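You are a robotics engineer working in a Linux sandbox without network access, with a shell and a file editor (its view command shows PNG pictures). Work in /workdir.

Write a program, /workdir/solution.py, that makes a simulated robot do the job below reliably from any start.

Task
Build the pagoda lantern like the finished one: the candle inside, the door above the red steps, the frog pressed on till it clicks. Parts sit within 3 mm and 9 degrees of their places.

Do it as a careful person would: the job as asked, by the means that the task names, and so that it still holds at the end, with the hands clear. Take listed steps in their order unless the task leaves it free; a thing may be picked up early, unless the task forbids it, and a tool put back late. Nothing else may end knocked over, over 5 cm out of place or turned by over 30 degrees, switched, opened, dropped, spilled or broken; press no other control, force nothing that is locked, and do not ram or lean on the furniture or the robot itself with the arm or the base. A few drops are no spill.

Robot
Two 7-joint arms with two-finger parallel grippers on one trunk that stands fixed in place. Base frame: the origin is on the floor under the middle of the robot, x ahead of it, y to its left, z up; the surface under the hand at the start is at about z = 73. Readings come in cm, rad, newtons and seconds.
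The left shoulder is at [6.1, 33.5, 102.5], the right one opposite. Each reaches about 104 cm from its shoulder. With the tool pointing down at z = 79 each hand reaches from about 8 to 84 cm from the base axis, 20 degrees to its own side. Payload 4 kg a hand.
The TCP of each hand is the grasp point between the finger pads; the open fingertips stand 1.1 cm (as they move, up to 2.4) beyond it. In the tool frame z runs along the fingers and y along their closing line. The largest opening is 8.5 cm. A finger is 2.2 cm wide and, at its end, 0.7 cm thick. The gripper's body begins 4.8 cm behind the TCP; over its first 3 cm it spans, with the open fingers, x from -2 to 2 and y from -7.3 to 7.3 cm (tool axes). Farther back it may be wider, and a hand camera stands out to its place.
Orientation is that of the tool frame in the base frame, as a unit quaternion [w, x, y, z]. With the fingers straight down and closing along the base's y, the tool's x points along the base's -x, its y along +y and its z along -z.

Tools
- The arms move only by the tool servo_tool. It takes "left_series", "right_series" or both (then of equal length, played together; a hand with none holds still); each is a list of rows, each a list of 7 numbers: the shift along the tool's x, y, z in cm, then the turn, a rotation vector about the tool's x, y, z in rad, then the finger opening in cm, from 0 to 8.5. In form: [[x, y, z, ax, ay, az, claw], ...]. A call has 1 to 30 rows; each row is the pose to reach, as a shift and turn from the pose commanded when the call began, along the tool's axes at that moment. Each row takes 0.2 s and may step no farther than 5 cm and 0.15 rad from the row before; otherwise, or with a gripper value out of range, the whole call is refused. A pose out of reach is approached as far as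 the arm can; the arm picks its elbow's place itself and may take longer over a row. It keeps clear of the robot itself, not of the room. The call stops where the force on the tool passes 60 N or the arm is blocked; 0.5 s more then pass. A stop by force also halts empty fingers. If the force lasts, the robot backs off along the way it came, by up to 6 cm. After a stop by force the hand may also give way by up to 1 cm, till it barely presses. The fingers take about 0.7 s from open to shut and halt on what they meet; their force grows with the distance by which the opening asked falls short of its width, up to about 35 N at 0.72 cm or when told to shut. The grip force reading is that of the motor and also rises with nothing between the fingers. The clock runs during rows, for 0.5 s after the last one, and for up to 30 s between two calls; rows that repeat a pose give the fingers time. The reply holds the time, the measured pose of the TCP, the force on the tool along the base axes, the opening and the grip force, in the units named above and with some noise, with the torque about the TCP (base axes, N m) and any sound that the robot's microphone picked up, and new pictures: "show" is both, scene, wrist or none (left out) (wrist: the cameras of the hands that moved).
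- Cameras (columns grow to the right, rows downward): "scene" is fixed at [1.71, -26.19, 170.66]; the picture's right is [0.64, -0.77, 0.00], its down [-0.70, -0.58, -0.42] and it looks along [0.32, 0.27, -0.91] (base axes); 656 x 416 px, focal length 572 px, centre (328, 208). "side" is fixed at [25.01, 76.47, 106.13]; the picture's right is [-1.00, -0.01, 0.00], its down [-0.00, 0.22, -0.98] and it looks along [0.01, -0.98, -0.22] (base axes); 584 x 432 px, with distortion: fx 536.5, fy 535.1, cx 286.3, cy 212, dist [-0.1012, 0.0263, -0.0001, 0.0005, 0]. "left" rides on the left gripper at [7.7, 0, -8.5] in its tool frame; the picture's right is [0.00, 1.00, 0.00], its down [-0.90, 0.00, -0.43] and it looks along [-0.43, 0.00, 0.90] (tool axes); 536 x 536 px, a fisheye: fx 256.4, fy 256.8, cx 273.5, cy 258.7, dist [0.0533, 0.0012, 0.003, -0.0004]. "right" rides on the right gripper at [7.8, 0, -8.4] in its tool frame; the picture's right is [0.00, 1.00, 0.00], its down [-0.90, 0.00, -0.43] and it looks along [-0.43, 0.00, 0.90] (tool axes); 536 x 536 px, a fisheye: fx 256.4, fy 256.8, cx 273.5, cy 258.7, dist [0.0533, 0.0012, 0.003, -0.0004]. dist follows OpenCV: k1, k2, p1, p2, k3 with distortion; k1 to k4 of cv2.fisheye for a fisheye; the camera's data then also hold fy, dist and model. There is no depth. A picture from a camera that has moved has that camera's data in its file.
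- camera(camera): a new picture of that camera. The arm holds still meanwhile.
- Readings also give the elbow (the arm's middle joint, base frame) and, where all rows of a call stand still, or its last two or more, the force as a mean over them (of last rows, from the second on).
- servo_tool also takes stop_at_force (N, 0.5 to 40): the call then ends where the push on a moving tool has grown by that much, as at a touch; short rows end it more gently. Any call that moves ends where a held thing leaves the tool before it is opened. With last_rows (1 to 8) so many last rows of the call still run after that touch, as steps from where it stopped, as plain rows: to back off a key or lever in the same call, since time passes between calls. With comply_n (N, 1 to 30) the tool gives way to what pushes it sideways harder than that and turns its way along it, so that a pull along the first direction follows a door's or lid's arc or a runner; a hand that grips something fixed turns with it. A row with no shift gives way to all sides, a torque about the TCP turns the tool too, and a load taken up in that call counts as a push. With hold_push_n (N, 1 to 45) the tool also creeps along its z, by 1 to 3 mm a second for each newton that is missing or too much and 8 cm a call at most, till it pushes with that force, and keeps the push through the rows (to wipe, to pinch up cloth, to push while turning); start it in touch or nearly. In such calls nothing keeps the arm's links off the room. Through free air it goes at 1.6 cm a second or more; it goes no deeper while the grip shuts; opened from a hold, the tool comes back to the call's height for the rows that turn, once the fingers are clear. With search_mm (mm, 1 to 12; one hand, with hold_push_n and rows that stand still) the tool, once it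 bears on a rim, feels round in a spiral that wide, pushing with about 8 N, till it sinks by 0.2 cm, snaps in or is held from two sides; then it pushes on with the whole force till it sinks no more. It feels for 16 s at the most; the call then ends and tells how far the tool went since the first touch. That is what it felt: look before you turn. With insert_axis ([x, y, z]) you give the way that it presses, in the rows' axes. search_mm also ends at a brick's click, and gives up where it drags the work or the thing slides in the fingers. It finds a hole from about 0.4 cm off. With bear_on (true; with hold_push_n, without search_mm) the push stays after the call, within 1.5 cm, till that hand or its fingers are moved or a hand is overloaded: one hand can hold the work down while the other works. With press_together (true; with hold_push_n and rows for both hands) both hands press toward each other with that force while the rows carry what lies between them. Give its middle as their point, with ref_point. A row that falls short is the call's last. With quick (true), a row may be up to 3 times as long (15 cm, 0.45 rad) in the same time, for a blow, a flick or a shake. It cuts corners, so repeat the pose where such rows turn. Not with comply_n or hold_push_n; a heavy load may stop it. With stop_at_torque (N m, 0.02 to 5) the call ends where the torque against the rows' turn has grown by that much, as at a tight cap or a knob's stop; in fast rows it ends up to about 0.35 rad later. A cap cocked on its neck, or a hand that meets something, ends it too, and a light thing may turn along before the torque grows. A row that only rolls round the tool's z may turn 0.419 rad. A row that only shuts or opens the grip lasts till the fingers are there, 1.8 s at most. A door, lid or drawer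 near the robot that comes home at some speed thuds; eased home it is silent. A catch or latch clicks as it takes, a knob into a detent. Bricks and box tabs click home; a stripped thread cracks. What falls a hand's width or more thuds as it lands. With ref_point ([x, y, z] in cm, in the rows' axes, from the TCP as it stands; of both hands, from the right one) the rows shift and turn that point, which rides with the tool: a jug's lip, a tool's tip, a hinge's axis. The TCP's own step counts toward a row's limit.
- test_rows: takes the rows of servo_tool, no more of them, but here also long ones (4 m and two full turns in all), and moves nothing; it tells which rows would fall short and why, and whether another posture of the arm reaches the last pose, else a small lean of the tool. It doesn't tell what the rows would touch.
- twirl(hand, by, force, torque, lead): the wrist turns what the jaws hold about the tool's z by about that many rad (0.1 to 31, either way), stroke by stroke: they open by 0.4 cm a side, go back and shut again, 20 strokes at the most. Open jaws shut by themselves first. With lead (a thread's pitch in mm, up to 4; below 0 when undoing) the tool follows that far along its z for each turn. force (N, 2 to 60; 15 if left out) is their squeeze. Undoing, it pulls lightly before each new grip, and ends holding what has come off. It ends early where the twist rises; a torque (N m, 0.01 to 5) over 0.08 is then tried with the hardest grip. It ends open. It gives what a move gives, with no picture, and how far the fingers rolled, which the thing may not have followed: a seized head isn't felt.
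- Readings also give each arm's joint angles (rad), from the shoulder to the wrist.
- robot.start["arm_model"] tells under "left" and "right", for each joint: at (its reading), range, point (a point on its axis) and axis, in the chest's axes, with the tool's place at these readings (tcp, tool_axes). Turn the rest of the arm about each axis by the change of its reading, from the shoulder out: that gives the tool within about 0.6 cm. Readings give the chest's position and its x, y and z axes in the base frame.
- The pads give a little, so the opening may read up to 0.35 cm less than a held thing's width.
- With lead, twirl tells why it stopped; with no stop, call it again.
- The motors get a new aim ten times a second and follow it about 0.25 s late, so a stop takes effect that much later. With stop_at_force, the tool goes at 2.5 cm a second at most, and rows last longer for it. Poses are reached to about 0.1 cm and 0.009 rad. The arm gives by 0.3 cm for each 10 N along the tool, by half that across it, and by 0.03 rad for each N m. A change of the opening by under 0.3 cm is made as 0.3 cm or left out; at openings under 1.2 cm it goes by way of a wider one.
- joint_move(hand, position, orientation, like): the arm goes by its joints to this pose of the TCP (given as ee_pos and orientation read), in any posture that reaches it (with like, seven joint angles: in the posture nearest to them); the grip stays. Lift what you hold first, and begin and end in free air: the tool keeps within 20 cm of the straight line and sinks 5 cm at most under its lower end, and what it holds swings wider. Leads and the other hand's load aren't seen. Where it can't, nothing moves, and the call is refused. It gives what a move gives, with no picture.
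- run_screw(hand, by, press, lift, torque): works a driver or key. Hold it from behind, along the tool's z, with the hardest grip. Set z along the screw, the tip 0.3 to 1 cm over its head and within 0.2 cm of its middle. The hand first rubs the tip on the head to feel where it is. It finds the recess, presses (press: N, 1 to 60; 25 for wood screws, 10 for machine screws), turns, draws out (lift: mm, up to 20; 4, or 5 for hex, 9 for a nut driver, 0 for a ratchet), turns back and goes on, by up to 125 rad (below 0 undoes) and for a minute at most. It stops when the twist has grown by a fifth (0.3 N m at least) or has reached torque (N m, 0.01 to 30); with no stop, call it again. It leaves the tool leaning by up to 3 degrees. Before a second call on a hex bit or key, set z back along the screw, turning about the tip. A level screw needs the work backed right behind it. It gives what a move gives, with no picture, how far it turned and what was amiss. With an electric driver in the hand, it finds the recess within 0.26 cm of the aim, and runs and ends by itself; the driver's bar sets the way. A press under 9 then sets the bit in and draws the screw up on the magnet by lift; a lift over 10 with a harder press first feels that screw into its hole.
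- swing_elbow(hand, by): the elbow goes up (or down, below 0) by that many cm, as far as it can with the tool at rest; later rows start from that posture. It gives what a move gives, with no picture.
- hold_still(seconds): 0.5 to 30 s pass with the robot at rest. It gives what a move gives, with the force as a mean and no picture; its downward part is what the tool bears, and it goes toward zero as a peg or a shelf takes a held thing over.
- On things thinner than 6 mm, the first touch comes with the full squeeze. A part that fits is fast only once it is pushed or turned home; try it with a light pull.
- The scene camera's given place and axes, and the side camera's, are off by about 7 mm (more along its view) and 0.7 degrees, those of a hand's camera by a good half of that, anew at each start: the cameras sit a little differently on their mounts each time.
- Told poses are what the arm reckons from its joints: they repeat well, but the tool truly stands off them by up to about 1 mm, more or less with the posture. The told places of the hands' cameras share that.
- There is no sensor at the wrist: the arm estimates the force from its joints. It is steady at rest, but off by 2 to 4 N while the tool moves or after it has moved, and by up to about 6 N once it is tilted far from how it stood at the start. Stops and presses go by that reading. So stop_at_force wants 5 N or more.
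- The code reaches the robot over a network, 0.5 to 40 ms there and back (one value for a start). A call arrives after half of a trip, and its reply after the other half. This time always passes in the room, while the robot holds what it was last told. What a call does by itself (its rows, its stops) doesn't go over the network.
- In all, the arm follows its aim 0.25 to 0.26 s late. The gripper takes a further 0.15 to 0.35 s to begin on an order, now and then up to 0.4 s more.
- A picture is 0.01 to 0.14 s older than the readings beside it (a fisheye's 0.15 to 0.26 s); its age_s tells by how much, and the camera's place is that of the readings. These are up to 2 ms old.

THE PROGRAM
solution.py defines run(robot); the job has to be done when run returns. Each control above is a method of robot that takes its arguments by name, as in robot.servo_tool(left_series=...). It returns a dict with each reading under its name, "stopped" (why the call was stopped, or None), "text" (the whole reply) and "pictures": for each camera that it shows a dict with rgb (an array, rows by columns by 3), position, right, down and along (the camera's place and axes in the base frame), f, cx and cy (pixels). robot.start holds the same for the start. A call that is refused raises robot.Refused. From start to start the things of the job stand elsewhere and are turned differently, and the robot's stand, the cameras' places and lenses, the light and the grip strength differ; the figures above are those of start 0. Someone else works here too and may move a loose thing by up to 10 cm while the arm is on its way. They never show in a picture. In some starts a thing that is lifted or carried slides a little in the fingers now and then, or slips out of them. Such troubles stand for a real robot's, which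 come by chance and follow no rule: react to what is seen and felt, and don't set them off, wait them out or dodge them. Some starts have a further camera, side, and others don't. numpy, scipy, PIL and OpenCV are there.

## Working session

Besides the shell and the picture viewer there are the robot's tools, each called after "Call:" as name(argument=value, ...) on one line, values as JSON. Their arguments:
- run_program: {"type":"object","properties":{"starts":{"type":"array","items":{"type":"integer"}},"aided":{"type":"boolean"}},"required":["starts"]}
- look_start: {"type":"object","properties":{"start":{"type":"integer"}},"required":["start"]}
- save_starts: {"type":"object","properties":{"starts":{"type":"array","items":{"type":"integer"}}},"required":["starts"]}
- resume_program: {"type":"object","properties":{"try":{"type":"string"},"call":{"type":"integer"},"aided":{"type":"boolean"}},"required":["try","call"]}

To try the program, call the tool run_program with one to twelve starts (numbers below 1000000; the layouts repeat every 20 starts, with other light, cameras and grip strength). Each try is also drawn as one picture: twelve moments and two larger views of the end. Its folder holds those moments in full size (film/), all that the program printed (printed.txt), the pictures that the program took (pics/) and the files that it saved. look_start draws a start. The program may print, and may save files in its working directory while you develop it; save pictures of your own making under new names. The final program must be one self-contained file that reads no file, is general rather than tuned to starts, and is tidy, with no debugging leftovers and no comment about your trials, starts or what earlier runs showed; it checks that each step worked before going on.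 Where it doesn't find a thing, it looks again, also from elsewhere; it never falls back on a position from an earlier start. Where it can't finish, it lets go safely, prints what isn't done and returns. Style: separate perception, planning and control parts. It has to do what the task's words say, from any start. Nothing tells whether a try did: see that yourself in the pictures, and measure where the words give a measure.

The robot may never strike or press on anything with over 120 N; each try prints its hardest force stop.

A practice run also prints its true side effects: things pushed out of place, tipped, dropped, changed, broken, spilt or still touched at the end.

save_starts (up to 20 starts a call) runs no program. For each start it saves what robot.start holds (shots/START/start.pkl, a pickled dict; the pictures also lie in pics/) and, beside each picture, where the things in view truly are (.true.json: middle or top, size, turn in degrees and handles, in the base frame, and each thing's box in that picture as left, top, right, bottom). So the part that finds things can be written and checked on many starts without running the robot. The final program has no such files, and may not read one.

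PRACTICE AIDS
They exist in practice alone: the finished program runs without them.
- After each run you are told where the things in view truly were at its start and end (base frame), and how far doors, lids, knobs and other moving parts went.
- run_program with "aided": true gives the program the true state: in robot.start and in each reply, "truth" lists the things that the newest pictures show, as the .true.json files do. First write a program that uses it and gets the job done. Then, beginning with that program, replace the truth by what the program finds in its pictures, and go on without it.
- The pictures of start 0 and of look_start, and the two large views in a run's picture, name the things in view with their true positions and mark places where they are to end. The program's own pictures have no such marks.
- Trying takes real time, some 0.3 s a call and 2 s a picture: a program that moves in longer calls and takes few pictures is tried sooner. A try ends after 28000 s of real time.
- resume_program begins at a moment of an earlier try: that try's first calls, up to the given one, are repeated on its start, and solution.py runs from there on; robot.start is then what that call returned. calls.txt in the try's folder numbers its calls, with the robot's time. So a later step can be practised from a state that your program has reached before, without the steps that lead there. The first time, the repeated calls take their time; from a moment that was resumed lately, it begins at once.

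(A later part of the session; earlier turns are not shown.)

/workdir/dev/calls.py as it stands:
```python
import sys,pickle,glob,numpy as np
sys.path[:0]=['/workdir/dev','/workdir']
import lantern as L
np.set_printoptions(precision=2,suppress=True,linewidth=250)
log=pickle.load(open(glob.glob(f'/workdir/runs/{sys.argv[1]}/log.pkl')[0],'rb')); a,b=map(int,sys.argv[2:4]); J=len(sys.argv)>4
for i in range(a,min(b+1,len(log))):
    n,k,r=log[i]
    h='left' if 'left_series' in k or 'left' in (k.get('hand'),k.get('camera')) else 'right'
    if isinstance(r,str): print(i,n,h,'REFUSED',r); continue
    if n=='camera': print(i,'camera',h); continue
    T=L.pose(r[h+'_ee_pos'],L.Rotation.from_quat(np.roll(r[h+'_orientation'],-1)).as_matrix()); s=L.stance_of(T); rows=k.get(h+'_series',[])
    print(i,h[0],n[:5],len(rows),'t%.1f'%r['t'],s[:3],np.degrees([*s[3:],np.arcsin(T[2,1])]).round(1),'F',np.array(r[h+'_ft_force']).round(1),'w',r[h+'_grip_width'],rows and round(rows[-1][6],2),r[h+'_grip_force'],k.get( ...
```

Call:
run_program(starts=[236,223,225,227,229,231,233,235,237,239], aided=true)

```text
start 236: the program ran to its end; ended at 385 s after 247 calls; force stops 0; side effects: none; picture: runs/022_start236/film.png
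truly, at the start (base frame, cm): lantern plinth middle [69.7, -9.0, 74.8], turned 5.0 degrees; lantern column middle [67.6, -23.1, 75.7], turned 25.0 degrees; lantern floor middle [39.1, 14.1, 74.5], turned -116.0 degrees; red candle middle [54.7, -7.4, 74.2], turned 147.0 degrees; lantern chamber middle [53.1, -15.9, 76.2], turned -137.0 degrees; large lantern roof middle [58.1, 5.9, 75.3], turned -62.0 degrees; upper lantern storey middle [43.9, 3.4, 75.0], turned -94.0 degrees; small lantern roof middle [55.5, -29.5, 75.1], turned -76.0 degrees; frog finial middle [38.3, -10.2, 74.6], turned -144.0 degrees; finished pagoda lantern middle [72.7, 7.0, 86.9], turned -90.0 degrees; bamboo tray middle [55.0, 34.5, 73.9], turned -90.0 degrees
truly, at the end (base frame, cm): lantern plinth middle [69.7, -9.0, 74.9], turned 5.0 degrees; lantern column middle [69.7, -9.0, 78.3], turned 5.0 degrees; lantern floor middle [69.7, -9.0, 81.5], turned -86.0 degrees; red candle middle [69.7, -8.9, 83.5], turned 146.0 degrees; lantern chamber middle [69.7, -9.0, 85.5], turned 5.0 degrees; large lantern roof middle [69.7, -9.0, 90.0], turned -86.0 degrees; upper lantern storey middle [69.7, -9.0, 93.3], turned -85.0 degrees; small lantern roof middle [69.8, -9.0, 96.3], turned -85.0 degrees; frog finial middle [69.8, -8.9, 99.1], turned 5.0 degrees
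247 The lantern is finished.
calls 247 cpu 32 real 412

start 223: the program ran to its end; ended at 389 s after 257 calls; force stops 0; side effects: none; picture: runs/022_start223/film.png
truly, at the start (base frame, cm): lantern plinth middle [42.3, -8.9, 74.8], turned -55.0 degrees; lantern column middle [61.1, -3.1, 75.7], turned 124.0 degrees; lantern floor middle [47.0, 6.3, 74.5], turned -126.0 degrees; red candle middle [65.6, -27.9, 74.2], turned 115.0 degrees; lantern chamber middle [30.6, -26.1, 76.2], turned 85.0 degrees; large lantern roof middle [48.1, 19.7, 75.3], turned -68.0 degrees; upper lantern storey middle [30.4, -1.3, 75.0], turned 49.0 degrees; small lantern roof middle [44.2, -23.0, 75.1], turned -82.0 degrees; frog finial middle [35.5, 24.7, 74.6], turned -177.0 degrees; finished pagoda lantern middle [62.7, 12.0, 86.9], turned -90.0 degrees; bamboo tray middle [45.0, 39.5, 73.9], turned -90.0 degrees
truly, at the end (base frame, cm): lantern plinth middle [42.3, -9.0, 74.9], turned -55.0 degrees; lantern column middle [42.4, -8.9, 78.3], turned 125.0 degrees; lantern floor middle [42.4, -8.9, 81.5], turned -145.0 degrees; red candle middle [42.3, -8.9, 83.5], turned 120.0 degrees; lantern chamber middle [42.4, -8.9, 85.5], turned -56.0 degrees; large lantern roof middle [42.5, -8.9, 90.0], turned -56.0 degrees; upper lantern storey middle [42.4, -8.9, 93.3], turned 34.0 degrees; small lantern roof middle [42.4, -8.9, 96.3], turned -56.0 degrees; frog finial middle [42.4, -8.9, 99.1], turned -56.0 degrees; bamboo tray middle [45.0, 39.5, 73.9], turned -90.0 degrees
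29 things round the column are no longer in their places
257 The lantern is finished.
calls 257 cpu 38 real 424

start 225: the program ran to its end; ended at 381 s after 254 calls; force stops 0; side effects: none; picture: runs/022_start225/film.png
truly, at the start (base frame, cm): lantern plinth middle [54.8, 5.8, 74.8], turned 28.0 degrees; lantern column middle [39.3, 12.0, 75.7], turned -108.0 degrees; lantern floor middle [25.4, 21.6, 74.5], turned -140.0 degrees; red candle middle [26.4, -20.0, 74.2], turned 118.0 degrees; lantern chamber middle [31.6, -12.1, 76.2], turned -148.0 degrees; large lantern roof middle [44.5, 22.8, 75.3], turned -101.0 degrees; upper lantern storey middle [26.3, 1.9, 75.0], turned -139.0 degrees; small lantern roof middle [54.1, -16.4, 75.1], turned -124.0 degrees; frog finial middle [36.5, 2.4, 74.6], turned 35.0 degrees; finished pagoda lantern middle [57.7, 22.0, 86.9], turned -90.0 degrees; bamboo tray middle [40.0, 49.5, 73.9], turned -90.0 degrees
truly, at the end (base frame, cm): lantern plinth middle [54.8, 5.8, 74.9], turned 28.0 degrees; lantern column middle [54.8, 5.9, 78.3], turned -152.0 degrees; lantern floor middle [54.8, 5.9, 81.5], turned -152.0 degrees; red candle middle [54.8, 5.9, 83.5], turned 144.0 degrees; lantern chamber middle [54.9, 5.9, 85.5], turned 28.0 degrees; large lantern roof middle [54.9, 5.9, 90.0], turned -62.0 degrees; upper lantern storey middle [54.9, 6.0, 93.3], turned -152.0 degrees; small lantern roof middle [54.8, 6.0, 96.3], turned -152.0 degrees; frog finial middle [54.8, 6.0, 99.1], turned 26.0 degrees; bamboo tray middle [40.0, 49.5, 73.9], turned -90.0 degrees
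254 The lantern is finished.
calls 254 cpu 32 real 438

start 227: the program ran to its end; ended at 353 s after 250 calls; force stops 0; side effects: none; picture: runs/022_start227/film.png
truly, at the start (base frame, cm): lantern plinth middle [56.1, -4.2, 74.8], turned -41.0 degrees; lantern column middle [67.9, -11.6, 75.7], turned 78.0 degrees; lantern floor middle [41.4, 11.8, 74.5], turned 117.0 degrees; red candle middle [39.7, -12.3, 74.2], turned -51.0 degrees; lantern chamber middle [37.6, -4.2, 76.2], turned -35.0 degrees; large lantern roof middle [53.8, 13.9, 75.3], turned -96.0 degrees; upper lantern storey middle [63.3, 22.6, 75.0], turned 30.0 degrees; small lantern roof middle [48.1, -28.0, 75.1], turned -93.0 degrees; frog finial middle [36.6, -21.9, 74.6], turned 61.0 degrees; finished pagoda lantern middle [67.7, 12.0, 86.9], turned -90.0 degrees; bamboo tray middle [50.0, 39.5, 73.9], turned -90.0 degrees
truly, at the end (base frame, cm): lantern plinth middle [56.1, -4.2, 74.9], turned -41.0 degrees; lantern column middle [56.2, -4.2, 78.3], turned 48.0 degrees; lantern floor middle [56.2, -4.1, 81.5], turned 138.0 degrees; red candle middle [56.1, -4.1, 83.5], turned -63.0 degrees; lantern chamber middle [56.2, -4.2, 85.5], turned -41.0 degrees; large lantern roof middle [56.2, -4.2, 90.0], turned -131.0 degrees; upper lantern storey middle [56.2, -4.1, 93.3], turned 49.0 degrees; small lantern roof middle [56.1, -4.2, 96.3], turned -131.0 degrees; frog finial middle [56.1, -4.2, 99.1], turned -41.0 degrees; bamboo tray middle [50.0, 39.5, 73.9], turned -90.0 degrees
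250 The lantern is finished.
calls 250 cpu 35 real 414

start 229: the program ran to its end; ended at 379 s after 244 calls; force stops 0; side effects: none; picture: runs/022_start229/film.png
truly, at the start (base frame, cm): lantern plinth middle [59.6, -16.8, 74.8], turned 104.0 degrees; lantern column middle [69.7, -30.5, 75.7], turned 119.0 degrees; lantern floor middle [42.6, -4.7, 74.5], turned -94.0 degrees; red candle middle [34.4, -2.3, 74.2], turned -156.0 degrees; lantern chamber middle [40.2, -34.8, 76.2], turned -166.0 degrees; large lantern roof middle [52.1, 7.2, 75.3], turned -97.0 degrees; upper lantern storey middle [36.5, 18.1, 75.0], turned 152.0 degrees; small lantern roof middle [49.8, -32.4, 75.1], turned -109.0 degrees; frog finial middle [38.8, -14.9, 74.6], turned -140.0 degrees; finished pagoda lantern middle [67.7, 7.0, 86.9], turned -90.0 degrees; bamboo tray middle [50.0, 34.5, 73.9], turned -90.0 degrees
truly, at the end (base frame, cm): lantern plinth middle [59.6, -16.8, 74.9], turned 104.0 degrees; lantern column middle [59.5, -16.8, 78.3], turned 104.0 degrees; lantern floor middle [59.5, -16.7, 81.5], turned -76.0 degrees; red candle middle [59.4, -16.8, 83.5], turned -141.0 degrees; lantern chamber middle [59.5, -16.7, 85.5], turned 104.0 degrees; large lantern roof middle [59.5, -16.7, 90.0], turned -76.0 degrees; upper lantern storey middle [59.5, -16.7, 93.3], turned -166.0 degrees; small lantern roof middle [59.5, -16.8, 96.3], turned -76.0 degrees; frog finial middle [59.5, -16.8, 99.1], turned 105.0 degrees; bamboo tray middle [50.0, 34.5, 73.9], turned -90.0 degrees
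244 The lantern is finished.
calls 244 cpu 32 real 413

start 231: the program ran to its end; ended at 371 s after 243 calls; force stops 0; side effects: none; picture: runs/022_start231/film.png
truly, at the start (base frame, cm): lantern plinth middle [58.0, -3.2, 74.8], turned -26.0 degrees; lantern column middle [44.3, -11.8, 75.7], turned 99.0 degrees; lantern floor middle [40.5, -2.6, 74.5], turned 21.0 degrees; red candle middle [33.4, 9.8, 74.2], turned -50.0 degrees; lantern chamber middle [37.3, -26.1, 76.2], turned -79.0 degrees; large lantern roof middle [50.1, 14.1, 75.3], turned -119.0 degrees; upper lantern storey middle [53.7, 29.9, 75.0], turned -138.0 degrees; small lantern roof middle [61.4, -19.4, 75.1], turned -66.0 degrees; frog finial middle [38.6, 18.0, 74.6], turned -106.0 degrees; finished pagoda lantern middle [67.7, 17.0, 86.9], turned -90.0 degrees; bamboo tray middle [50.0, 44.5, 73.9], turned -90.0 degrees
truly, at the end (base frame, cm): lantern plinth middle [58.0, -3.2, 74.9], turned -26.0 degrees; lantern column middle [58.1, -3.1, 78.3], turned 64.0 degrees; lantern floor middle [58.1, -3.1, 81.5], turned -26.0 degrees; red candle middle [58.1, -3.2, 83.5], turned -46.0 degrees; lantern chamber middle [58.1, -3.1, 85.5], turned -26.0 degrees; large lantern roof middle [58.1, -3.1, 90.0], turned -115.0 degrees; upper lantern storey middle [58.1, -3.1, 93.3], turned 155.0 degrees; small lantern roof middle [58.1, -3.2, 96.3], turned -25.0 degrees; frog finial middle [58.1, -3.2, 99.1], turned -28.0 degrees; bamboo tray middle [50.0, 44.5, 73.9], turned -90.0 degrees
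243 The lantern is finished.
calls 243 cpu 33 real 401

start 233: the program ran to its end; ended at 352 s after 250 calls; force stops 0; side effects: none; picture: runs/022_start233/film.png
truly, at the start (base frame, cm): lantern plinth middle [65.5, -23.4, 74.8], turned 180.0 degrees; lantern column middle [48.7, -17.5, 75.7], turned 70.0 degrees; lantern floor middle [38.6, -3.0, 74.5], turned 82.0 degrees; red candle middle [39.8, -15.8, 74.2], turned -7.0 degrees; lantern chamber middle [37.0, -30.2, 76.2], turned -157.0 degrees; large lantern roof middle [50.6, 4.4, 75.3], turned -69.0 degrees; upper lantern storey middle [57.8, -9.0, 75.0], turned -85.0 degrees; small lantern roof middle [48.9, -35.4, 75.1], turned -111.0 degrees; frog finial middle [38.8, 10.7, 74.6], turned -130.0 degrees; finished pagoda lantern middle [67.7, 2.0, 86.9], turned -90.0 degrees; bamboo tray middle [50.0, 29.5, 73.9], turned -90.0 degrees
truly, at the end (base frame, cm): lantern plinth middle [65.5, -23.4, 74.9], turned 180.0 degrees; lantern column middle [65.5, -23.4, 78.3], turned 90.0 degrees; lantern floor middle [65.5, -23.4, 81.5], turned 90.0 degrees; red candle middle [65.5, -23.3, 83.5], turned -7.0 degrees; lantern chamber middle [65.5, -23.5, 85.5], turned 179.0 degrees; large lantern roof middle [65.5, -23.4, 90.0], turned -90.0 degrees; upper lantern storey middle [65.5, -23.5, 93.3], turned -90.0 degrees; small lantern roof middle [65.5, -23.4, 96.3], turned -90.0 degrees; frog finial middle [65.5, -23.4, 99.1], turned 177.0 degrees
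89 the chamber is no longer in its place
250 The lantern is finished.
calls 250 cpu 36 real 402

start 235: the program ran to its end; ended at 390 s after 249 calls; force stops 0; side effects: none; picture: runs/022_start235/film.png
truly, at the start (base frame, cm): lantern plinth middle [59.0, -16.4, 74.8], turned 110.0 degrees; lantern column middle [45.9, -32.8, 75.7], turned -180.0 degrees; lantern floor middle [39.9, 8.3, 74.5], turned 136.0 degrees; red candle middle [53.1, -28.4, 74.2], turned 31.0 degrees; lantern chamber middle [36.0, -38.9, 76.2], turned -82.0 degrees; large lantern roof middle [52.2, 2.2, 75.3], turned -71.0 degrees; upper lantern storey middle [46.2, -16.2, 75.0], turned 128.0 degrees; small lantern roof middle [60.3, -37.4, 75.1], turned -91.0 degrees; frog finial middle [35.9, -14.0, 74.6], turned -127.0 degrees; finished pagoda lantern middle [67.7, 2.0, 86.9], turned -90.0 degrees; bamboo tray middle [50.0, 29.5, 73.9], turned -90.0 degrees
truly, at the end (base frame, cm): lantern plinth middle [59.0, -16.4, 74.9], turned 110.0 degrees; lantern column middle [59.0, -16.4, 78.3], turned -160.0 degrees; lantern floor middle [59.0, -16.3, 81.5], turned 110.0 degrees; red candle middle [59.0, -16.4, 83.5], turned 21.0 degrees; lantern chamber middle [59.0, -16.4, 85.5], turned 110.0 degrees; large lantern roof middle [59.0, -16.4, 90.0], turned -70.0 degrees; upper lantern storey middle [59.0, -16.4, 93.3], turned 111.0 degrees; small lantern roof middle [59.0, -16.4, 96.3], turned -70.0 degrees; frog finial middle [59.0, -16.4, 99.1], turned 110.0 degrees
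249 The lantern is finished.
calls 249 cpu 32 real 410

start 237: the program ran to its end; ended at 371 s after 246 calls; force stops 0; side effects: none; picture: runs/022_start237/film.png
truly, at the start (base frame, cm): lantern plinth middle [52.4, -4.9, 74.8], turned -129.0 degrees; lantern column middle [30.7, -28.1, 75.7], turned 145.0 degrees; lantern floor middle [32.2, 14.0, 74.5], turned -143.0 degrees; red candle middle [32.2, -19.5, 74.2], turned 1.0 degrees; lantern chamber middle [38.2, -8.4, 76.2], turned 28.0 degrees; large lantern roof middle [47.5, 14.8, 75.3], turned -72.0 degrees; upper lantern storey middle [37.7, 3.1, 75.0], turned 20.0 degrees; small lantern roof middle [47.2, -25.6, 75.1], turned -104.0 degrees; frog finial middle [59.7, -17.7, 74.6], turned -42.0 degrees; finished pagoda lantern middle [62.7, 12.0, 86.9], turned -90.0 degrees; bamboo tray middle [45.0, 39.5, 73.9], turned -90.0 degrees
truly, at the end (base frame, cm): lantern plinth middle [52.4, -4.9, 74.9], turned -129.0 degrees; lantern column middle [52.4, -4.9, 78.3], turned 141.0 degrees; lantern floor middle [52.4, -4.9, 81.5], turned -129.0 degrees; red candle middle [52.4, -4.9, 83.5], turned -7.0 degrees; lantern chamber middle [52.4, -5.0, 85.5], turned -130.0 degrees; large lantern roof middle [52.4, -4.9, 90.0], turned -40.0 degrees; upper lantern storey middle [52.4, -4.9, 93.3], turned 50.0 degrees; small lantern roof middle [52.4, -4.9, 96.3], turned -129.0 degrees; frog finial middle [52.4, -4.9, 99.1], turned -131.0 degrees; bamboo tray middle [45.0, 39.5, 73.9], turned -90.0 degrees
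51 things round the floor are no longer in their places
246 The lantern is finished.
calls 246 cpu 39 real 412

start 239: the program ran to its end; ended at 453 s after 276 calls; force stops 0; side effects: none; picture: runs/022_start239/film.png
truly, at the start (base frame, cm): lantern plinth middle [55.6, -14.6, 74.8], turned -11.0 degrees; lantern column middle [38.3, -22.9, 75.7], turned -71.0 degrees; lantern floor middle [25.5, 0.5, 74.5], turned -16.0 degrees; red candle middle [26.1, -18.3, 74.2], turned 166.0 degrees; lantern chamber middle [36.0, -1.7, 76.2], turned -34.0 degrees; large lantern roof middle [41.7, 9.7, 75.3], turned -100.0 degrees; upper lantern storey middle [29.4, 14.0, 75.0], turned 103.0 degrees; small lantern roof middle [40.6, -33.2, 75.1], turned -98.0 degrees; frog finial middle [24.8, 22.1, 74.6], turned -28.0 degrees; finished pagoda lantern middle [57.7, 7.0, 86.9], turned -90.0 degrees; bamboo tray middle [40.0, 34.5, 73.9], turned -90.0 degrees
truly, at the end (base frame, cm): lantern plinth middle [55.7, -14.6, 74.9], turned -11.0 degrees; lantern column middle [55.7, -14.5, 78.3], turned -102.0 degrees; lantern floor middle [55.7, -14.5, 81.5], turned -12.0 degrees; red candle middle [55.6, -14.4, 83.5], turned 155.0 degrees; lantern chamber middle [55.6, -14.5, 85.5], turned -11.0 degrees; large lantern roof middle [55.6, -14.5, 90.0], turned -101.0 degrees; upper lantern storey middle [55.6, -14.5, 93.3], turned 79.0 degrees; small lantern roof middle [55.7, -14.5, 96.3], turned -101.0 degrees; frog finial middle [55.7, -14.5, 99.1], turned -11.0 degrees; bamboo tray middle [40.0, 34.5, 73.9], turned -90.0 degrees
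132 stopped in row 9 (right hand): the held thing left the tool; the commanded 
276 The lantern is finished.
calls 276 cpu 41 real 468
```

```bash
cd /workdir && cp lantern.py dev/lantern_v22.py && echo '{"frog":[12,0,-15],"drop":3,"kinds":[1,2,3,4,5,6,7,8],"share":[0.3,0.9],"tilt":[0,0.4,-0.6,-0.7]}' > dev/hooks.json
```

```text
(no output)
```

Call:
run_program(starts=[240,242,245,246,250,252,254,258], aided=true)

```text
start 240: the program ran to its end; ended at 689 s after 442 calls; force stops 0; side effects: none; picture: runs/023_start240/film.png
truly, at the start (base frame, cm): lantern plinth middle [48.3, -18.0, 74.8], turned 159.0 degrees; lantern column middle [35.0, -14.2, 75.7], turned -100.0 degrees; lantern floor middle [29.8, 2.1, 74.5], turned -177.0 degrees; red candle middle [34.8, -5.6, 74.2], turned -150.0 degrees; lantern chamber middle [53.5, -32.6, 76.2], turned 142.0 degrees; large lantern roof middle [43.2, 7.8, 75.3], turned -89.0 degrees; upper lantern storey middle [26.5, 15.4, 75.0], turned 145.0 degrees; small lantern roof middle [33.6, -31.9, 75.1], turned -95.0 degrees; frog finial middle [21.6, 5.2, 74.6], turned -178.0 degrees; finished pagoda lantern middle [57.7, 2.0, 86.9], turned -90.0 degrees; bamboo tray middle [40.0, 29.5, 73.9], turned -90.0 degrees
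truly, at the end (base frame, cm): lantern plinth middle [48.3, -18.0, 74.9], turned 159.0 degrees; lantern column middle [48.3, -18.0, 78.3], turned -111.0 degrees; lantern floor middle [48.3, -18.0, 81.5], turned 158.0 degrees; red candle middle [48.3, -18.1, 83.5], turned -42.0 degrees; lantern chamber middle [48.3, -18.0, 85.5], turned 157.0 degrees; large lantern roof middle [48.3, -18.0, 90.0], turned -115.0 degrees; upper lantern storey middle [48.4, -18.0, 93.3], turned 155.0 degrees; small lantern roof middle [48.4, -18.0, 96.3], turned -115.0 degrees; frog finial middle [48.4, -18.0, 99.1], turned 156.0 degrees; bamboo tray middle [40.0, 29.5, 73.9], turned -90.0 degrees
64 stopped in row 4 (right hand): the held thing left the tool; the commanded 
84 the floor is not to be seen
132 HOOK drop candle [ 45.  -14.9  88.1   0.1  -0. ]
134 dropped
159 Standing the candle on an open spot.
277 the right arm falls short of its aim
333 HOOK drop small roof [ 41.4 -24.6 101.1  -0.2  -0.7]
335 dropped
442 The lantern is finished.
calls 442 cpu 84 real 687

start 242: the program ran to its end; ended at 1068 s after 575 calls; force stops 0; side effects: none; picture: runs/023_start242/film.png
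truly, at the start (base frame, cm): lantern plinth middle [58.5, -3.5, 74.8], turned -35.0 degrees; lantern column middle [52.4, 9.3, 75.7], turned -62.0 degrees; lantern floor middle [39.6, -9.4, 74.5], turned 149.0 degrees; red candle middle [28.8, 11.9, 74.2], turned 99.0 degrees; lantern chamber middle [41.3, 0.3, 76.2], turned 15.0 degrees; large lantern roof middle [42.8, 23.5, 75.3], turned -95.0 degrees; upper lantern storey middle [31.1, 26.0, 75.0], turned -16.0 degrees; small lantern roof middle [49.8, -19.0, 75.1], turned -89.0 degrees; frog finial middle [62.8, -17.6, 74.6], turned -85.0 degrees; finished pagoda lantern middle [62.7, 17.0, 86.9], turned -90.0 degrees
truly, at the end (base frame, cm): lantern plinth middle [58.5, -3.5, 74.9], turned -35.0 degrees; lantern column middle [58.5, -3.5, 78.3], turned -126.0 degrees; lantern floor middle [58.6, -3.4, 81.5], turned 144.0 degrees; red candle middle [58.5, -3.4, 83.5], turned 87.0 degrees; lantern chamber middle [58.6, -3.4, 85.5], turned -36.0 degrees; large lantern roof middle [58.6, -3.5, 90.0], turned -126.0 degrees; upper lantern storey middle [58.6, -3.4, 93.3], turned -36.0 degrees; small lantern roof middle [58.6, -3.4, 96.3], turned -126.0 degrees; frog finial middle [64.1, -9.7, 74.6], turned -125.0 degrees; bamboo tray middle [45.0, 44.5, 73.9], turned -90.0 degrees
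80 HOOK drop candle [52.7  5.2 85.2  0.4 -0.7]
82 dropped
137 HOOK drop chamber [49.4 -1.5 89.1 -0.2 -0.7]
139 dropped
165 Standing the chamber on an open spot.
313 HOOK drop frog [ 61.6 -14.1  99.7   0.3  -0.6]
315 dropped
332 no hand gets at the frog
348 no hand gets at the frog
364 no hand gets at the frog
380 no hand gets at the frog
396 no hand gets at the frog
412 no hand gets at the frog
428 no hand gets at the frog
444 no hand gets at the frog
460 no hand gets at the frog
476 no hand gets at the frog
492 no hand gets at the frog
508 no hand gets at the frog
524 no hand gets at the frog
540 no hand gets at the frog
556 no hand gets at the frog
572 no hand gets at the frog
575 Not done: the frog is not in place.
calls 575 cpu 112 real 902

start 245: the program ran to its end; ended at 907 s after 502 calls; force stops 0; side effects: none; picture: runs/023_start245/film.png
truly, at the start (base frame, cm): lantern plinth middle [54.8, 5.8, 74.8], turned 28.0 degrees; lantern column middle [39.3, 12.0, 75.7], turned -108.0 degrees; lantern floor middle [25.4, 21.6, 74.5], turned -140.0 degrees; red candle middle [26.4, -20.0, 74.2], turned 118.0 degrees; lantern chamber middle [31.6, -12.1, 76.2], turned -148.0 degrees; large lantern roof middle [44.5, 22.8, 75.3], turned -101.0 degrees; upper lantern storey middle [26.3, 1.9, 75.0], turned -139.0 degrees; small lantern roof middle [54.1, -16.4, 75.1], turned -124.0 degrees; frog finial middle [36.5, 2.4, 74.6], turned 35.0 degrees; finished pagoda lantern middle [57.7, 22.0, 86.9], turned -90.0 degrees; bamboo tray middle [40.0, 49.5, 73.9], turned -90.0 degrees
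truly, at the end (base frame, cm): lantern plinth middle [54.9, 5.8, 74.9], turned 27.0 degrees; lantern column middle [54.9, 5.9, 78.3], turned -63.0 degrees; lantern floor middle [54.9, 5.9, 81.5], turned -152.0 degrees; red candle middle [54.9, 5.9, 83.5], turned 145.0 degrees; lantern chamber middle [54.9, 5.9, 85.5], turned 27.0 degrees; large lantern roof middle [54.9, 5.9, 90.0], turned -63.0 degrees; upper lantern storey middle [54.9, 5.9, 93.3], turned -153.0 degrees; small lantern roof middle [54.9, 5.9, 96.3], turned -153.0 degrees; frog finial middle [54.9, 5.9, 99.1], turned 29.0 degrees; bamboo tray middle [40.0, 49.5, 73.9], turned -90.0 degrees
37 the column has shifted too much in the fingers
97 HOOK drop floor [40.2 13.9 81.8  0.6 -0.6]
99 dropped
184 HOOK drop chamber [51.7  3.3 93.4  2.5  0.4]
186 dropped
215 Standing the chamber on an open spot.
219 the fingers did not close on the chamber as they should
247 Standing the chamber on an open spot.
341 HOOK drop storey [44.7  4.6 92.4  0.6  0. ]
343 dropped
502 The lantern is finished.
calls 502 cpu 87 real 804

start 246: the program ran to its end; ended at 1639 s after 941 calls; force stops 0; side effects: none; picture: runs/023_start246/film.png
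truly, at the start (base frame, cm): lantern plinth middle [51.8, -11.0, 74.8], turned 14.0 degrees; lantern column middle [36.2, -15.5, 75.7], turned -53.0 degrees; lantern floor middle [39.5, -5.0, 74.5], turned 83.0 degrees; red candle middle [30.0, -7.7, 74.2], turned -162.0 degrees; lantern chamber middle [26.7, -21.5, 76.2], turned -7.0 degrees; large lantern roof middle [36.6, 11.4, 75.3], turned -97.0 degrees; upper lantern storey middle [25.0, 13.6, 75.0], turned -119.0 degrees; small lantern roof middle [37.7, -26.4, 75.1], turned -72.0 degrees; frog finial middle [24.4, -2.9, 74.6], turned 7.0 degrees; finished pagoda lantern middle [57.7, 12.0, 86.9], turned -90.0 degrees
truly, at the end (base frame, cm): lantern plinth middle [51.8, -11.0, 74.8], turned 14.0 degrees; lantern column middle [51.9, -10.9, 78.3], turned -77.0 degrees; lantern floor middle [51.9, -10.9, 81.5], turned 103.0 degrees; red candle middle [51.9, -10.8, 83.5], turned -150.0 degrees; lantern chamber middle [51.9, -10.9, 85.5], turned 13.0 degrees; large lantern roof middle [51.8, -10.9, 90.0], turned -77.0 degrees; upper lantern storey middle [48.2, -2.0, 74.6], turned -146.0 degrees; small lantern roof middle [35.0, -12.5, 75.1], turned -70.0 degrees; frog finial middle [24.4, -2.9, 74.6], turned 7.0 degrees; bamboo tray middle [40.0, 39.5, 73.9], turned -90.0 degrees
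100 HOOK drop chamber [ 47.6 -12.8  93.6   0.2  -0.7]
102 dropped
126 Standing the chamber on an open spot.
217 HOOK drop storey [38.9  0.7 85.7  1.4  0.4]
219 dropped
244 Standing the small roof on an open spot.
294 Standing the small roof on an open spot.
336 Standing the small roof on an open spot.
378 Standing the small roof on an open spot.
420 Standing the small roof on an open spot.
463 Standing the small roof on an open spot.
506 Standing the small roof on an open spot.
547 Standing the small roof on an open spot.
589 Standing the small roof on an open spot.
631 Standing the small roof on an open spot.
674 Standing the small roof on an open spot.
716 Standing the small roof on an open spot.
759 Standing the small roof on an open spot.
801 Standing the small roof on an open spot.
843 Standing the small roof on an open spot.
884 Standing the small roof on an open spot.
925 Standing the small roof on an open spot.
941 Not done: the storey is not in place; the small roof is not in place; the f
calls 941 cpu 257 real 1529

start 250: the program ran to its end; ended at 2141 s after 1102 calls; force stops 0; side effects: none; picture: runs/023_start250/film.png
truly, at the start (base frame, cm): lantern plinth middle [62.9, -7.7, 74.8], turned -30.0 degrees; lantern column middle [49.8, 6.3, 75.7], turned -114.0 degrees; lantern floor middle [48.5, 16.5, 74.5], turned -163.0 degrees; red candle middle [40.0, -8.9, 74.2], turned -31.0 degrees; lantern chamber middle [56.3, -23.0, 76.2], turned 178.0 degrees; large lantern roof middle [60.1, 11.7, 75.3], turned -86.0 degrees; upper lantern storey middle [47.5, -7.9, 75.0], turned -104.0 degrees; small lantern roof middle [56.9, -32.5, 75.1], turned -110.0 degrees; frog finial middle [46.1, -23.3, 74.6], turned 65.0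 degrees; finished pagoda lantern middle [72.7, 7.0, 86.9], turned -90.0 degrees; bamboo tray middle [55.0, 34.5, 73.9], turned -90.0 degrees
truly, at the end (base frame, cm): lantern plinth middle [62.9, -7.7, 74.9], turned -30.0 degrees; lantern column middle [62.9, -7.6, 78.3], turned -120.0 degrees; lantern floor middle [62.9, -7.6, 81.5], turned 151.0 degrees; red candle middle [62.9, -7.5, 83.5], turned -31.0 degrees; lantern chamber middle [62.9, -7.6, 85.5], turned -29.0 degrees; large lantern roof middle [62.9, -7.6, 90.0], turned -117.0 degrees; upper lantern storey middle [71.3, 19.0, 74.6], turned 49.0 degrees; small lantern roof middle [56.9, -32.6, 75.1], turned -108.0 degrees; frog finial middle [42.0, -9.8, 74.6], turned 161.0 degrees
51 things round the floor are no longer in their places
128 HOOK drop chamber [ 59.8 -14.8  88.1   1.3   0. ]
130 dropped
158 Standing the chamber on an open spot.
192 Standing the chamber on an open spot.
284 HOOK drop storey [54.8 -7.8 97.6 -0.4 -0.6]
286 dropped
333 Standing the frog on an open spot.
389 Standing the frog on an open spot.
445 Standing the frog on an open spot.
453 stopped in row 5 (right hand): the held thing left the tool; the commanded 
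495 Standing the frog on an open spot.
551 Standing the frog on an open spot.
558 stopped in row 4 (right hand): the held thing left the tool; the commanded 
600 Standing the frog on an open spot.
656 Standing the frog on an open spot.
713 Standing the frog on an open spot.
765 Standing the frog on an open spot.
821 Standing the frog on an open spot.
874 Standing the frog on an open spot.
929 Standing the frog on an open spot.
981 Standing the frog on an open spot.
1036 Standing the frog on an open spot.
1088 Standing the frog on an open spot.
1102 Not done: the storey is not in place; the small roof is not in place; the f
calls 1102 cpu 255 real 1827

start 252: the program ran to its end; ended at 861 s after 480 calls; force stops 0; side effects: none; picture: runs/023_start252/film.png
truly, at the start (base frame, cm): lantern plinth middle [52.1, -0.7, 74.8], turned -98.0 degrees; lantern column middle [34.2, 14.1, 75.7], turned -89.0 degrees; lantern floor middle [36.5, -12.2, 74.5], turned 170.0 degrees; red candle middle [52.0, 10.7, 74.2], turned -92.0 degrees; lantern chamber middle [38.7, -1.3, 76.2], turned 155.0 degrees; large lantern roof middle [54.0, 29.4, 75.3], turned -95.0 degrees; upper lantern storey middle [37.5, 25.5, 75.0], turned 140.0 degrees; small lantern roof middle [46.5, -18.2, 75.1], turned -73.0 degrees; frog finial middle [48.0, 18.1, 74.6], turned -90.0 degrees; finished pagoda lantern middle [67.7, 22.0, 86.9], turned -90.0 degrees; bamboo tray middle [50.0, 49.5, 73.9], turned -90.0 degrees
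truly, at the end (base frame, cm): lantern plinth middle [52.2, -0.7, 74.8], turned -98.0 degrees; lantern column middle [52.2, -0.7, 78.3], turned -98.0 degrees; lantern floor middle [52.1, -0.8, 81.5], turned 171.0 degrees; red candle middle [52.1, -0.7, 83.5], turned 12.0 degrees; lantern chamber middle [52.1, -0.8, 85.5], turned -100.0 degrees; large lantern roof middle [52.1, -0.8, 90.0], turned -103.0 degrees; upper lantern storey middle [52.1, -0.8, 93.3], turned 166.0 degrees; small lantern roof middle [52.2, -0.8, 96.3], turned 77.0 degrees; frog finial middle [52.2, -0.8, 99.1], turned -101.0 degrees; bamboo tray middle [50.0, 49.5, 73.9], turned -90.0 degrees
61 HOOK drop floor [44.9 -6.8 84.6 -0.1 -0.7]
63 dropped
87 Standing the floor on an open spot.
153 HOOK drop candle [52.1  6.  90.1 -0.1  0.4]
155 dropped
178 Standing the candle on an open spot.
304 things round the storey are no longer in their places
367 HOOK drop small roof [ 49.6  -8.5 102.9   0.   -0.7]
369 dropped
480 The lantern is finished.
calls 480 cpu 91 real 780

start 254: the program ran to its end; ended at 677 s after 425 calls; force stops 0; side effects: none; picture: runs/023_start254/film.png
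truly, at the start (base frame, cm): lantern plinth middle [56.8, -1.0, 74.8], turned 132.0 degrees; lantern column middle [32.1, -0.4, 75.7], turned 137.0 degrees; lantern floor middle [30.3, 24.7, 74.5], turned -68.0 degrees; red candle middle [29.4, -13.9, 74.2], turned 118.0 degrees; lantern chamber middle [37.2, -14.7, 76.2], turned 76.0 degrees; large lantern roof middle [45.5, 20.2, 75.3], turned -69.0 degrees; upper lantern storey middle [43.6, -3.8, 75.0], turned 170.0 degrees; small lantern roof middle [58.3, -22.3, 75.1], turned -116.0 degrees; frog finial middle [40.7, 7.2, 74.6], turned 168.0 degrees; finished pagoda lantern middle [62.7, 17.0, 86.9], turned -90.0 degrees; bamboo tray middle [45.0, 44.5, 73.9], turned -90.0 degrees
truly, at the end (base frame, cm): lantern plinth middle [56.8, -1.0, 74.9], turned 132.0 degrees; lantern column middle [56.7, -1.0, 78.3], turned -48.0 degrees; lantern floor middle [56.7, -1.1, 81.5], turned -48.0 degrees; red candle middle [56.7, -1.0, 83.5], turned 130.0 degrees; lantern chamber middle [56.7, -1.1, 85.5], turned 132.0 degrees; large lantern roof middle [56.7, -1.1, 90.0], turned -48.0 degrees; upper lantern storey middle [56.7, -1.1, 93.3], turned -48.0 degrees; small lantern roof middle [56.7, -1.1, 96.3], turned -138.0 degrees; frog finial middle [56.7, -1.1, 99.1], turned 131.0 degrees; bamboo tray middle [45.0, 44.5, 73.9], turned -90.0 degrees
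38 HOOK drop column [53.1 -1.  85.2  0.7 -0.6]
40 dropped
66 Standing the column on an open spot.
178 stopped in row 8 (right hand): the held thing left the tool; the commanded 
273 HOOK drop storey [ 54.3  -1.6 100.1  -0.7   0.4]
275 dropped
297 Standing the storey on an open spot.
425 The lantern is finished.
calls 425 cpu 79 real 649

start 258: the program ran to its end; ended at 2019 s after 1001 calls; force stops 0; side effects: lantern top broken; picture: runs/023_start258/film.png
truly, at the start (base frame, cm): lantern plinth middle [58.9, -18.0, 74.8], turned -14.0 degrees; lantern column middle [64.1, -4.2, 75.7], turned -114.0 degrees; lantern floor middle [36.5, 16.5, 74.5], turned -34.0 degrees; red candle middle [46.9, -5.9, 74.2], turned -28.0 degrees; lantern chamber middle [48.1, -31.8, 76.2], turned 113.0 degrees; large lantern roof middle [53.1, 6.1, 75.3], turned -70.0 degrees; upper lantern storey middle [48.2, -14.6, 75.0], turned 108.0 degrees; small lantern roof middle [63.1, -31.3, 75.1], turned -81.0 degrees; frog finial middle [41.1, -23.2, 74.6], turned 114.0 degrees; finished pagoda lantern middle [67.7, 7.0, 86.9], turned -90.0 degrees
truly, at the end (base frame, cm): lantern plinth middle [58.9, -17.9, 74.9], turned -14.0 degrees; lantern column middle [59.0, -17.9, 78.3], turned -104.0 degrees; lantern floor middle [59.0, -17.9, 81.5], turned -15.0 degrees; red candle middle [59.0, -17.9, 83.5], turned -43.0 degrees; lantern chamber middle [58.9, -17.9, 85.5], turned -15.0 degrees; large lantern roof middle [58.9, -17.8, 90.0], turned -107.0 degrees; upper lantern storey middle [58.9, -17.8, 93.3], turned 74.0 degrees; small lantern roof middle [-820.0, 918.7, -6001.8], turned -175.0 degrees; frog finial middle [41.1, -23.2,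 74.6], turned 114.0 degrees; bamboo tray middle [50.0, 34.5, 73.9], turned -90.0 degrees
42 stopped in row 6 (right hand): the held thing left the tool; the commanded 
179 HOOK drop large roof [55.5 -3.  88.9  0.1 -0.6]
181 dropped
259 HOOK drop small roof [ 60.4 -22.4 104.6  -0.1  -0.7]
261 dropped
297 the small roof is not to be seen
350 the left camera sees too little to be calibrated
391 the small roof is not to be seen
431 the small roof is not to be seen
471 the small roof is not to be seen
511 the small roof is not to be seen
551 the small roof is not to be seen
591 the small roof is not to be seen
641 the left camera sees too little to be calibrated
682 the small roof is not to be seen
724 the small roof is not to be seen
772 the left camera sees too little to be calibrated
827 the left camera sees too little to be calibrated
868 the small roof is not to be seen
908 the small roof is not to be seen
948 the small roof is not to be seen
998 the left camera sees too little to be calibrated
1001 Not done: the small roof is not in place; the frog is not in place.
calls 1001 cpu 292 real 1690
```

```bash
cd /workdir; sed -n '/^31[35]/,/^35[0-9]/p' runs/023_start242/log.txt | head -20; echo; sed -n '/^217/,/^29[0-9]/p' runs/023_start246/log.txt | head -20; echo; sed -n '/^284/,/^34[0-9]/p' runs/023_start250/log.txt | head -20; echo; sed -n '/^ 6[0-9]/,/^11[0-9]/p' runs/023_start240/log.txt | head -20;  python dev/calls.py 023_start240 272 282 j; ls runs/023_start242/exam* runs/023_start246/exam* runs/023_start250/exam* | tr '\n' ' ' | sed 's/runs.023_start//g'
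```

```text
313 HOOK drop frog [ 61.6 -14.1  99.7   0.3  -0.6]
314   heard thud
315 Setback: dropped
327 survey 3 built 8 missing [] tipped []
332 EXAMINE frog 1 True cerr [-0.09 -0.46  0.23] tilt 22 true 0 z 74.6
332 plan frog None 0 grasps
332 Setback: no hand gets at the frog
343 survey 3 built 8 missing [] tipped []
348 EXAMINE frog 1 True cerr [-0.16 -0.4   0.26] tilt 20 true 0 z 74.6
348 plan frog None 0 grasps
348 Setback: no hand gets at the frog
359 survey 3 built 8 missing [] tipped []

217 HOOK drop storey [38.9  0.7 85.7  1.4  0.4]
218   heard thud
219 Setback: dropped
231 survey 3 built 6 missing [] tipped []
239 EXAMINE storey 4 True cerr [ 0.14 -0.08 -0.05] tilt 88 true 90 z 74.6
239 plan storey None 0 grasps
239 plan small roof ('right', '', array([-342.,   -0.]), array([0., 0.]), 4.6, 0) 
244   refine small roof True err [ 0.15 -0.07 -0.  ] 0 tilt 0
244 Standing the small roof on an open spot.
250   hold moved [-0.04 -0.04  0.  ] [-0.   0.   0.1] bias [-0.03 -0.    0.09]
252   push 5 True gap -21.23 [-1.   0.3  1.9] 
253   push 6 True gap -21.23 [-1.2 -0.3  1.7] 
266 survey 3 built 6 missing [] tipped []
274 EXAMINE storey 4 True cerr [ 0.09 -0.05  0.02] tilt 89 true 90 z 74.6
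274 plan storey None 0 grasps
291 EXAMINE small roof 4 True err [ 0.1 -0.   0. ] 0 tilt 0

284 HOOK drop storey [54.8 -7.8 97.6 -0.4 -0.6]
285   heard thud
286 Setback: dropped
295 survey 3 built 6 missing [] tipped []
312 calib [0.03 0.02 0.05] [ 0.15  0.24 -0.53] 60
328 EXAMINE storey 4 True cerr [ 0.07  0.06 -0.05] tilt 91 true 90 z 74.6
328 plan storey None 17 grasps
328 plan frog ('right', '', array([0., 0.]), array([ 0., -0.]), 5.16, 0) 
333   refine frog True err [ 0.04  0.09 -0.  ] 25 tilt 0
333 Standing the frog on an open spot.
339   hold moved [-0.05  0.08 -0.  ] [ 0.  0. -0.] bias [-0.  0. -0.]
341   push 5 True gap -24.53 [-1.4  0.2  2.2] 

 63   hold moved [-0.01 -0.02  0.  ] [-0.  -0.  -0.1] bias [-0.  0.  0.]
 64 Setback: stopped in row 4 (right hand): the held thing left the tool; the commanded pose is now the measured one
 72 survey 3 built 2 missing [] tipped []
 84 EXAMINE floor 4 False err [-0.62 -6.42  0.  ] -1 tilt 0
 84 Setback: the floor is not to be seen
 93 survey 3 built 2 missing [] tipped []
105 EXAMINE floor 4 True err [-0.   -0.04  0.  ] 0 tilt 0
105 plan floor ('right', '', array([1., 0.]), array([-22.,  -0.]), 7.6, 0) 
108   refine floor True err [ 0.06 -0.01  0.  ] 0 tilt 0
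114   hold moved [ 0.06 -0.    0.  ] [0.  0.  0.1] bias [0. 0. 0.]
272 r servo 2 t438.9 [ 48.48 -18.08  97.77] [-20.9  -0.6  -0.1] F [-2.1  0.3 -1.2] w 3.23 2.4 20.4    [-0.29  0.6  -1.02  1.57  0.54  1.27  1.96]
273 r servo 3 t440.2 [ 48.51 -17.96  97.09] [-20.9  -0.7  -0.1] F [-0.4  0.7 -0.7] w 3.23 2.4 20.9 6 stopped in row 2 (right hand): the force on the tool changed by as muc  [-0.28  0.6  -1.02  1.58  0.55  1.25  1.95]
274 r servo 2 t441.2 [ 48.48 -17.98  97.08] [-20.9  -0.9   0.2] F [-1.2  0.5 -1.4] w 3.23 2.4 20.5 7 stopped in row 1 (right hand): the force on the tool changed by as muc  [-0.28  0.6  -1.02  1.59  0.55  1.25  1.95]
275 r servo 2 t442.2 [ 48.49 -18.01  97.6 ] [-20.9  -0.9   0.2] F [-1.2  0.4 -2.1] w 3.23 2.4 20.7    [-0.28  0.59 -1.02  1.58  0.54  1.26  1.95]
276 camera right
277 r servo 3 t443.6 [ 48.53 -18.04  97.06] [-20.9  -1.5   0.2] F [-4.8 -1.2 21.8] w 3.2 2.4 20.2    [-0.28  0.59 -1.01  1.59  0.55  1.24  1.94]
278 r servo 3 t444.7 [ 48.54 -18.14 100.06] [-20.9  -1.2  -0. ] F [-0.3  0.2 -2.1] w 3.2 2.4 20.3    [-0.29  0.56 -1.03  1.53  0.52  1.32  1.98]
279 r servo 17 t448.8 [41.14 -4.62 81.17] [-20.9  -1.1  -0. ] F [ 0.3 -0.8 -3. ] w 3.2 2.4 20.3    [ 0.2   0.79 -0.78  1.8   0.75  0.86  1.43]
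280 r servo 14 t451.1 [41.14 -4.57 77.75] [-20.9  -1.2  -0. ] F [-0.8 -0.4 -2.3] w 3.2 2.4 19.8 5 stopped in row 9 (right hand): the force on the tool changed by as muc  [ 0.22  0.85 -0.74  1.82  0.83  0.8   1.37]
281 r servo 8 t452.1 [41.22 -4.57 77.7 ] [-20.9  -1.2  -0. ] F [-1.7  0.4 -2.8] w 3.2 2.4 19.5 6 stopped in row 2 (right hand): the force on the tool changed by as muc  [ 0.22  0.85 -0.74  1.82  0.83  0.8   1.37]
282 r servo 1 t453.3 [41.22 -4.57 77.7 ] [-20.9  -1.2  -0. ] F [-1.7  0.4 -2.1] w 4.45 4.4 0.1    [ 0.22  0.85 -0.74  1.82  0.83  0.8   1.37]
242/exam105.pkl 242/exam160.pkl 242/exam198.pkl 242/exam332.pkl 242/exam348.pkl 242/exam364.pkl 242/exam380.pkl 242/exam396.pkl 242/exam412.pkl 242/exam428.pkl 242/exam444.pkl 242/exam460.pkl 242/exam476.pkl 242/exam492.pkl 242/exam508.pkl 242/exam524.pkl 242/exam540.pkl 242/exam556.pkl 242/exam572.pkl 246/exam123.pkl 246/exam160.pkl 246/exam239.pkl 246/exam274.pkl 246/exam291.pkl 246/exam321.pkl 246/exam333.pkl 246/exam363.pkl 246/exam375.pkl 246/exam405.pkl 246/exam417.pkl 246/exam448.pkl 246/exam460.pkl 246/exam491.pkl 246/exam503.pkl 246/exam532.pkl 246/exam544.pkl 246/exam574.pkl 246/exam586.pkl 246/exam616.pkl 246/exam628.pkl 246/exam659.pkl 246/exam671.pkl 246/exam701.pkl 246/exam713.pkl 246/exam744.pkl 246/exam756.pkl 246/exam786.pkl 246/exam798.pkl 246/exam828.pkl 246/exam840.pkl 246/exam869.pkl 246/exam881.pkl 246/exam910.pkl 246/exam922.pkl 250/exam072.pkl 250/exam1015.pkl 250/exam1033.pkl 250/exam1070.pkl 250/exam1085.pkl 250/exam155.pkl 250/exam190.pkl 250/exam225.pkl 250/exam328.pkl 250/exam368.pkl 250/exam386.pkl 250/exam424.pkl 250/exam441.pkl 250/exam477.pkl 250/exam491.pkl 250/exam530.pkl 250/exam548.pkl 250/exam582.pkl 250/exam597.pkl 250/exam635.pkl 250/exam653.pkl 250/exam692.pkl 250/exam710.pkl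 250/exam747.pkl 250/exam762.pkl 250/exam800.pkl 250/exam818.pkl 250/exam856.pkl 250/exam871.pkl 250/exam908.pkl 250/exam926.pkl 250/exam963.pkl 250/exam978.pkl 
```

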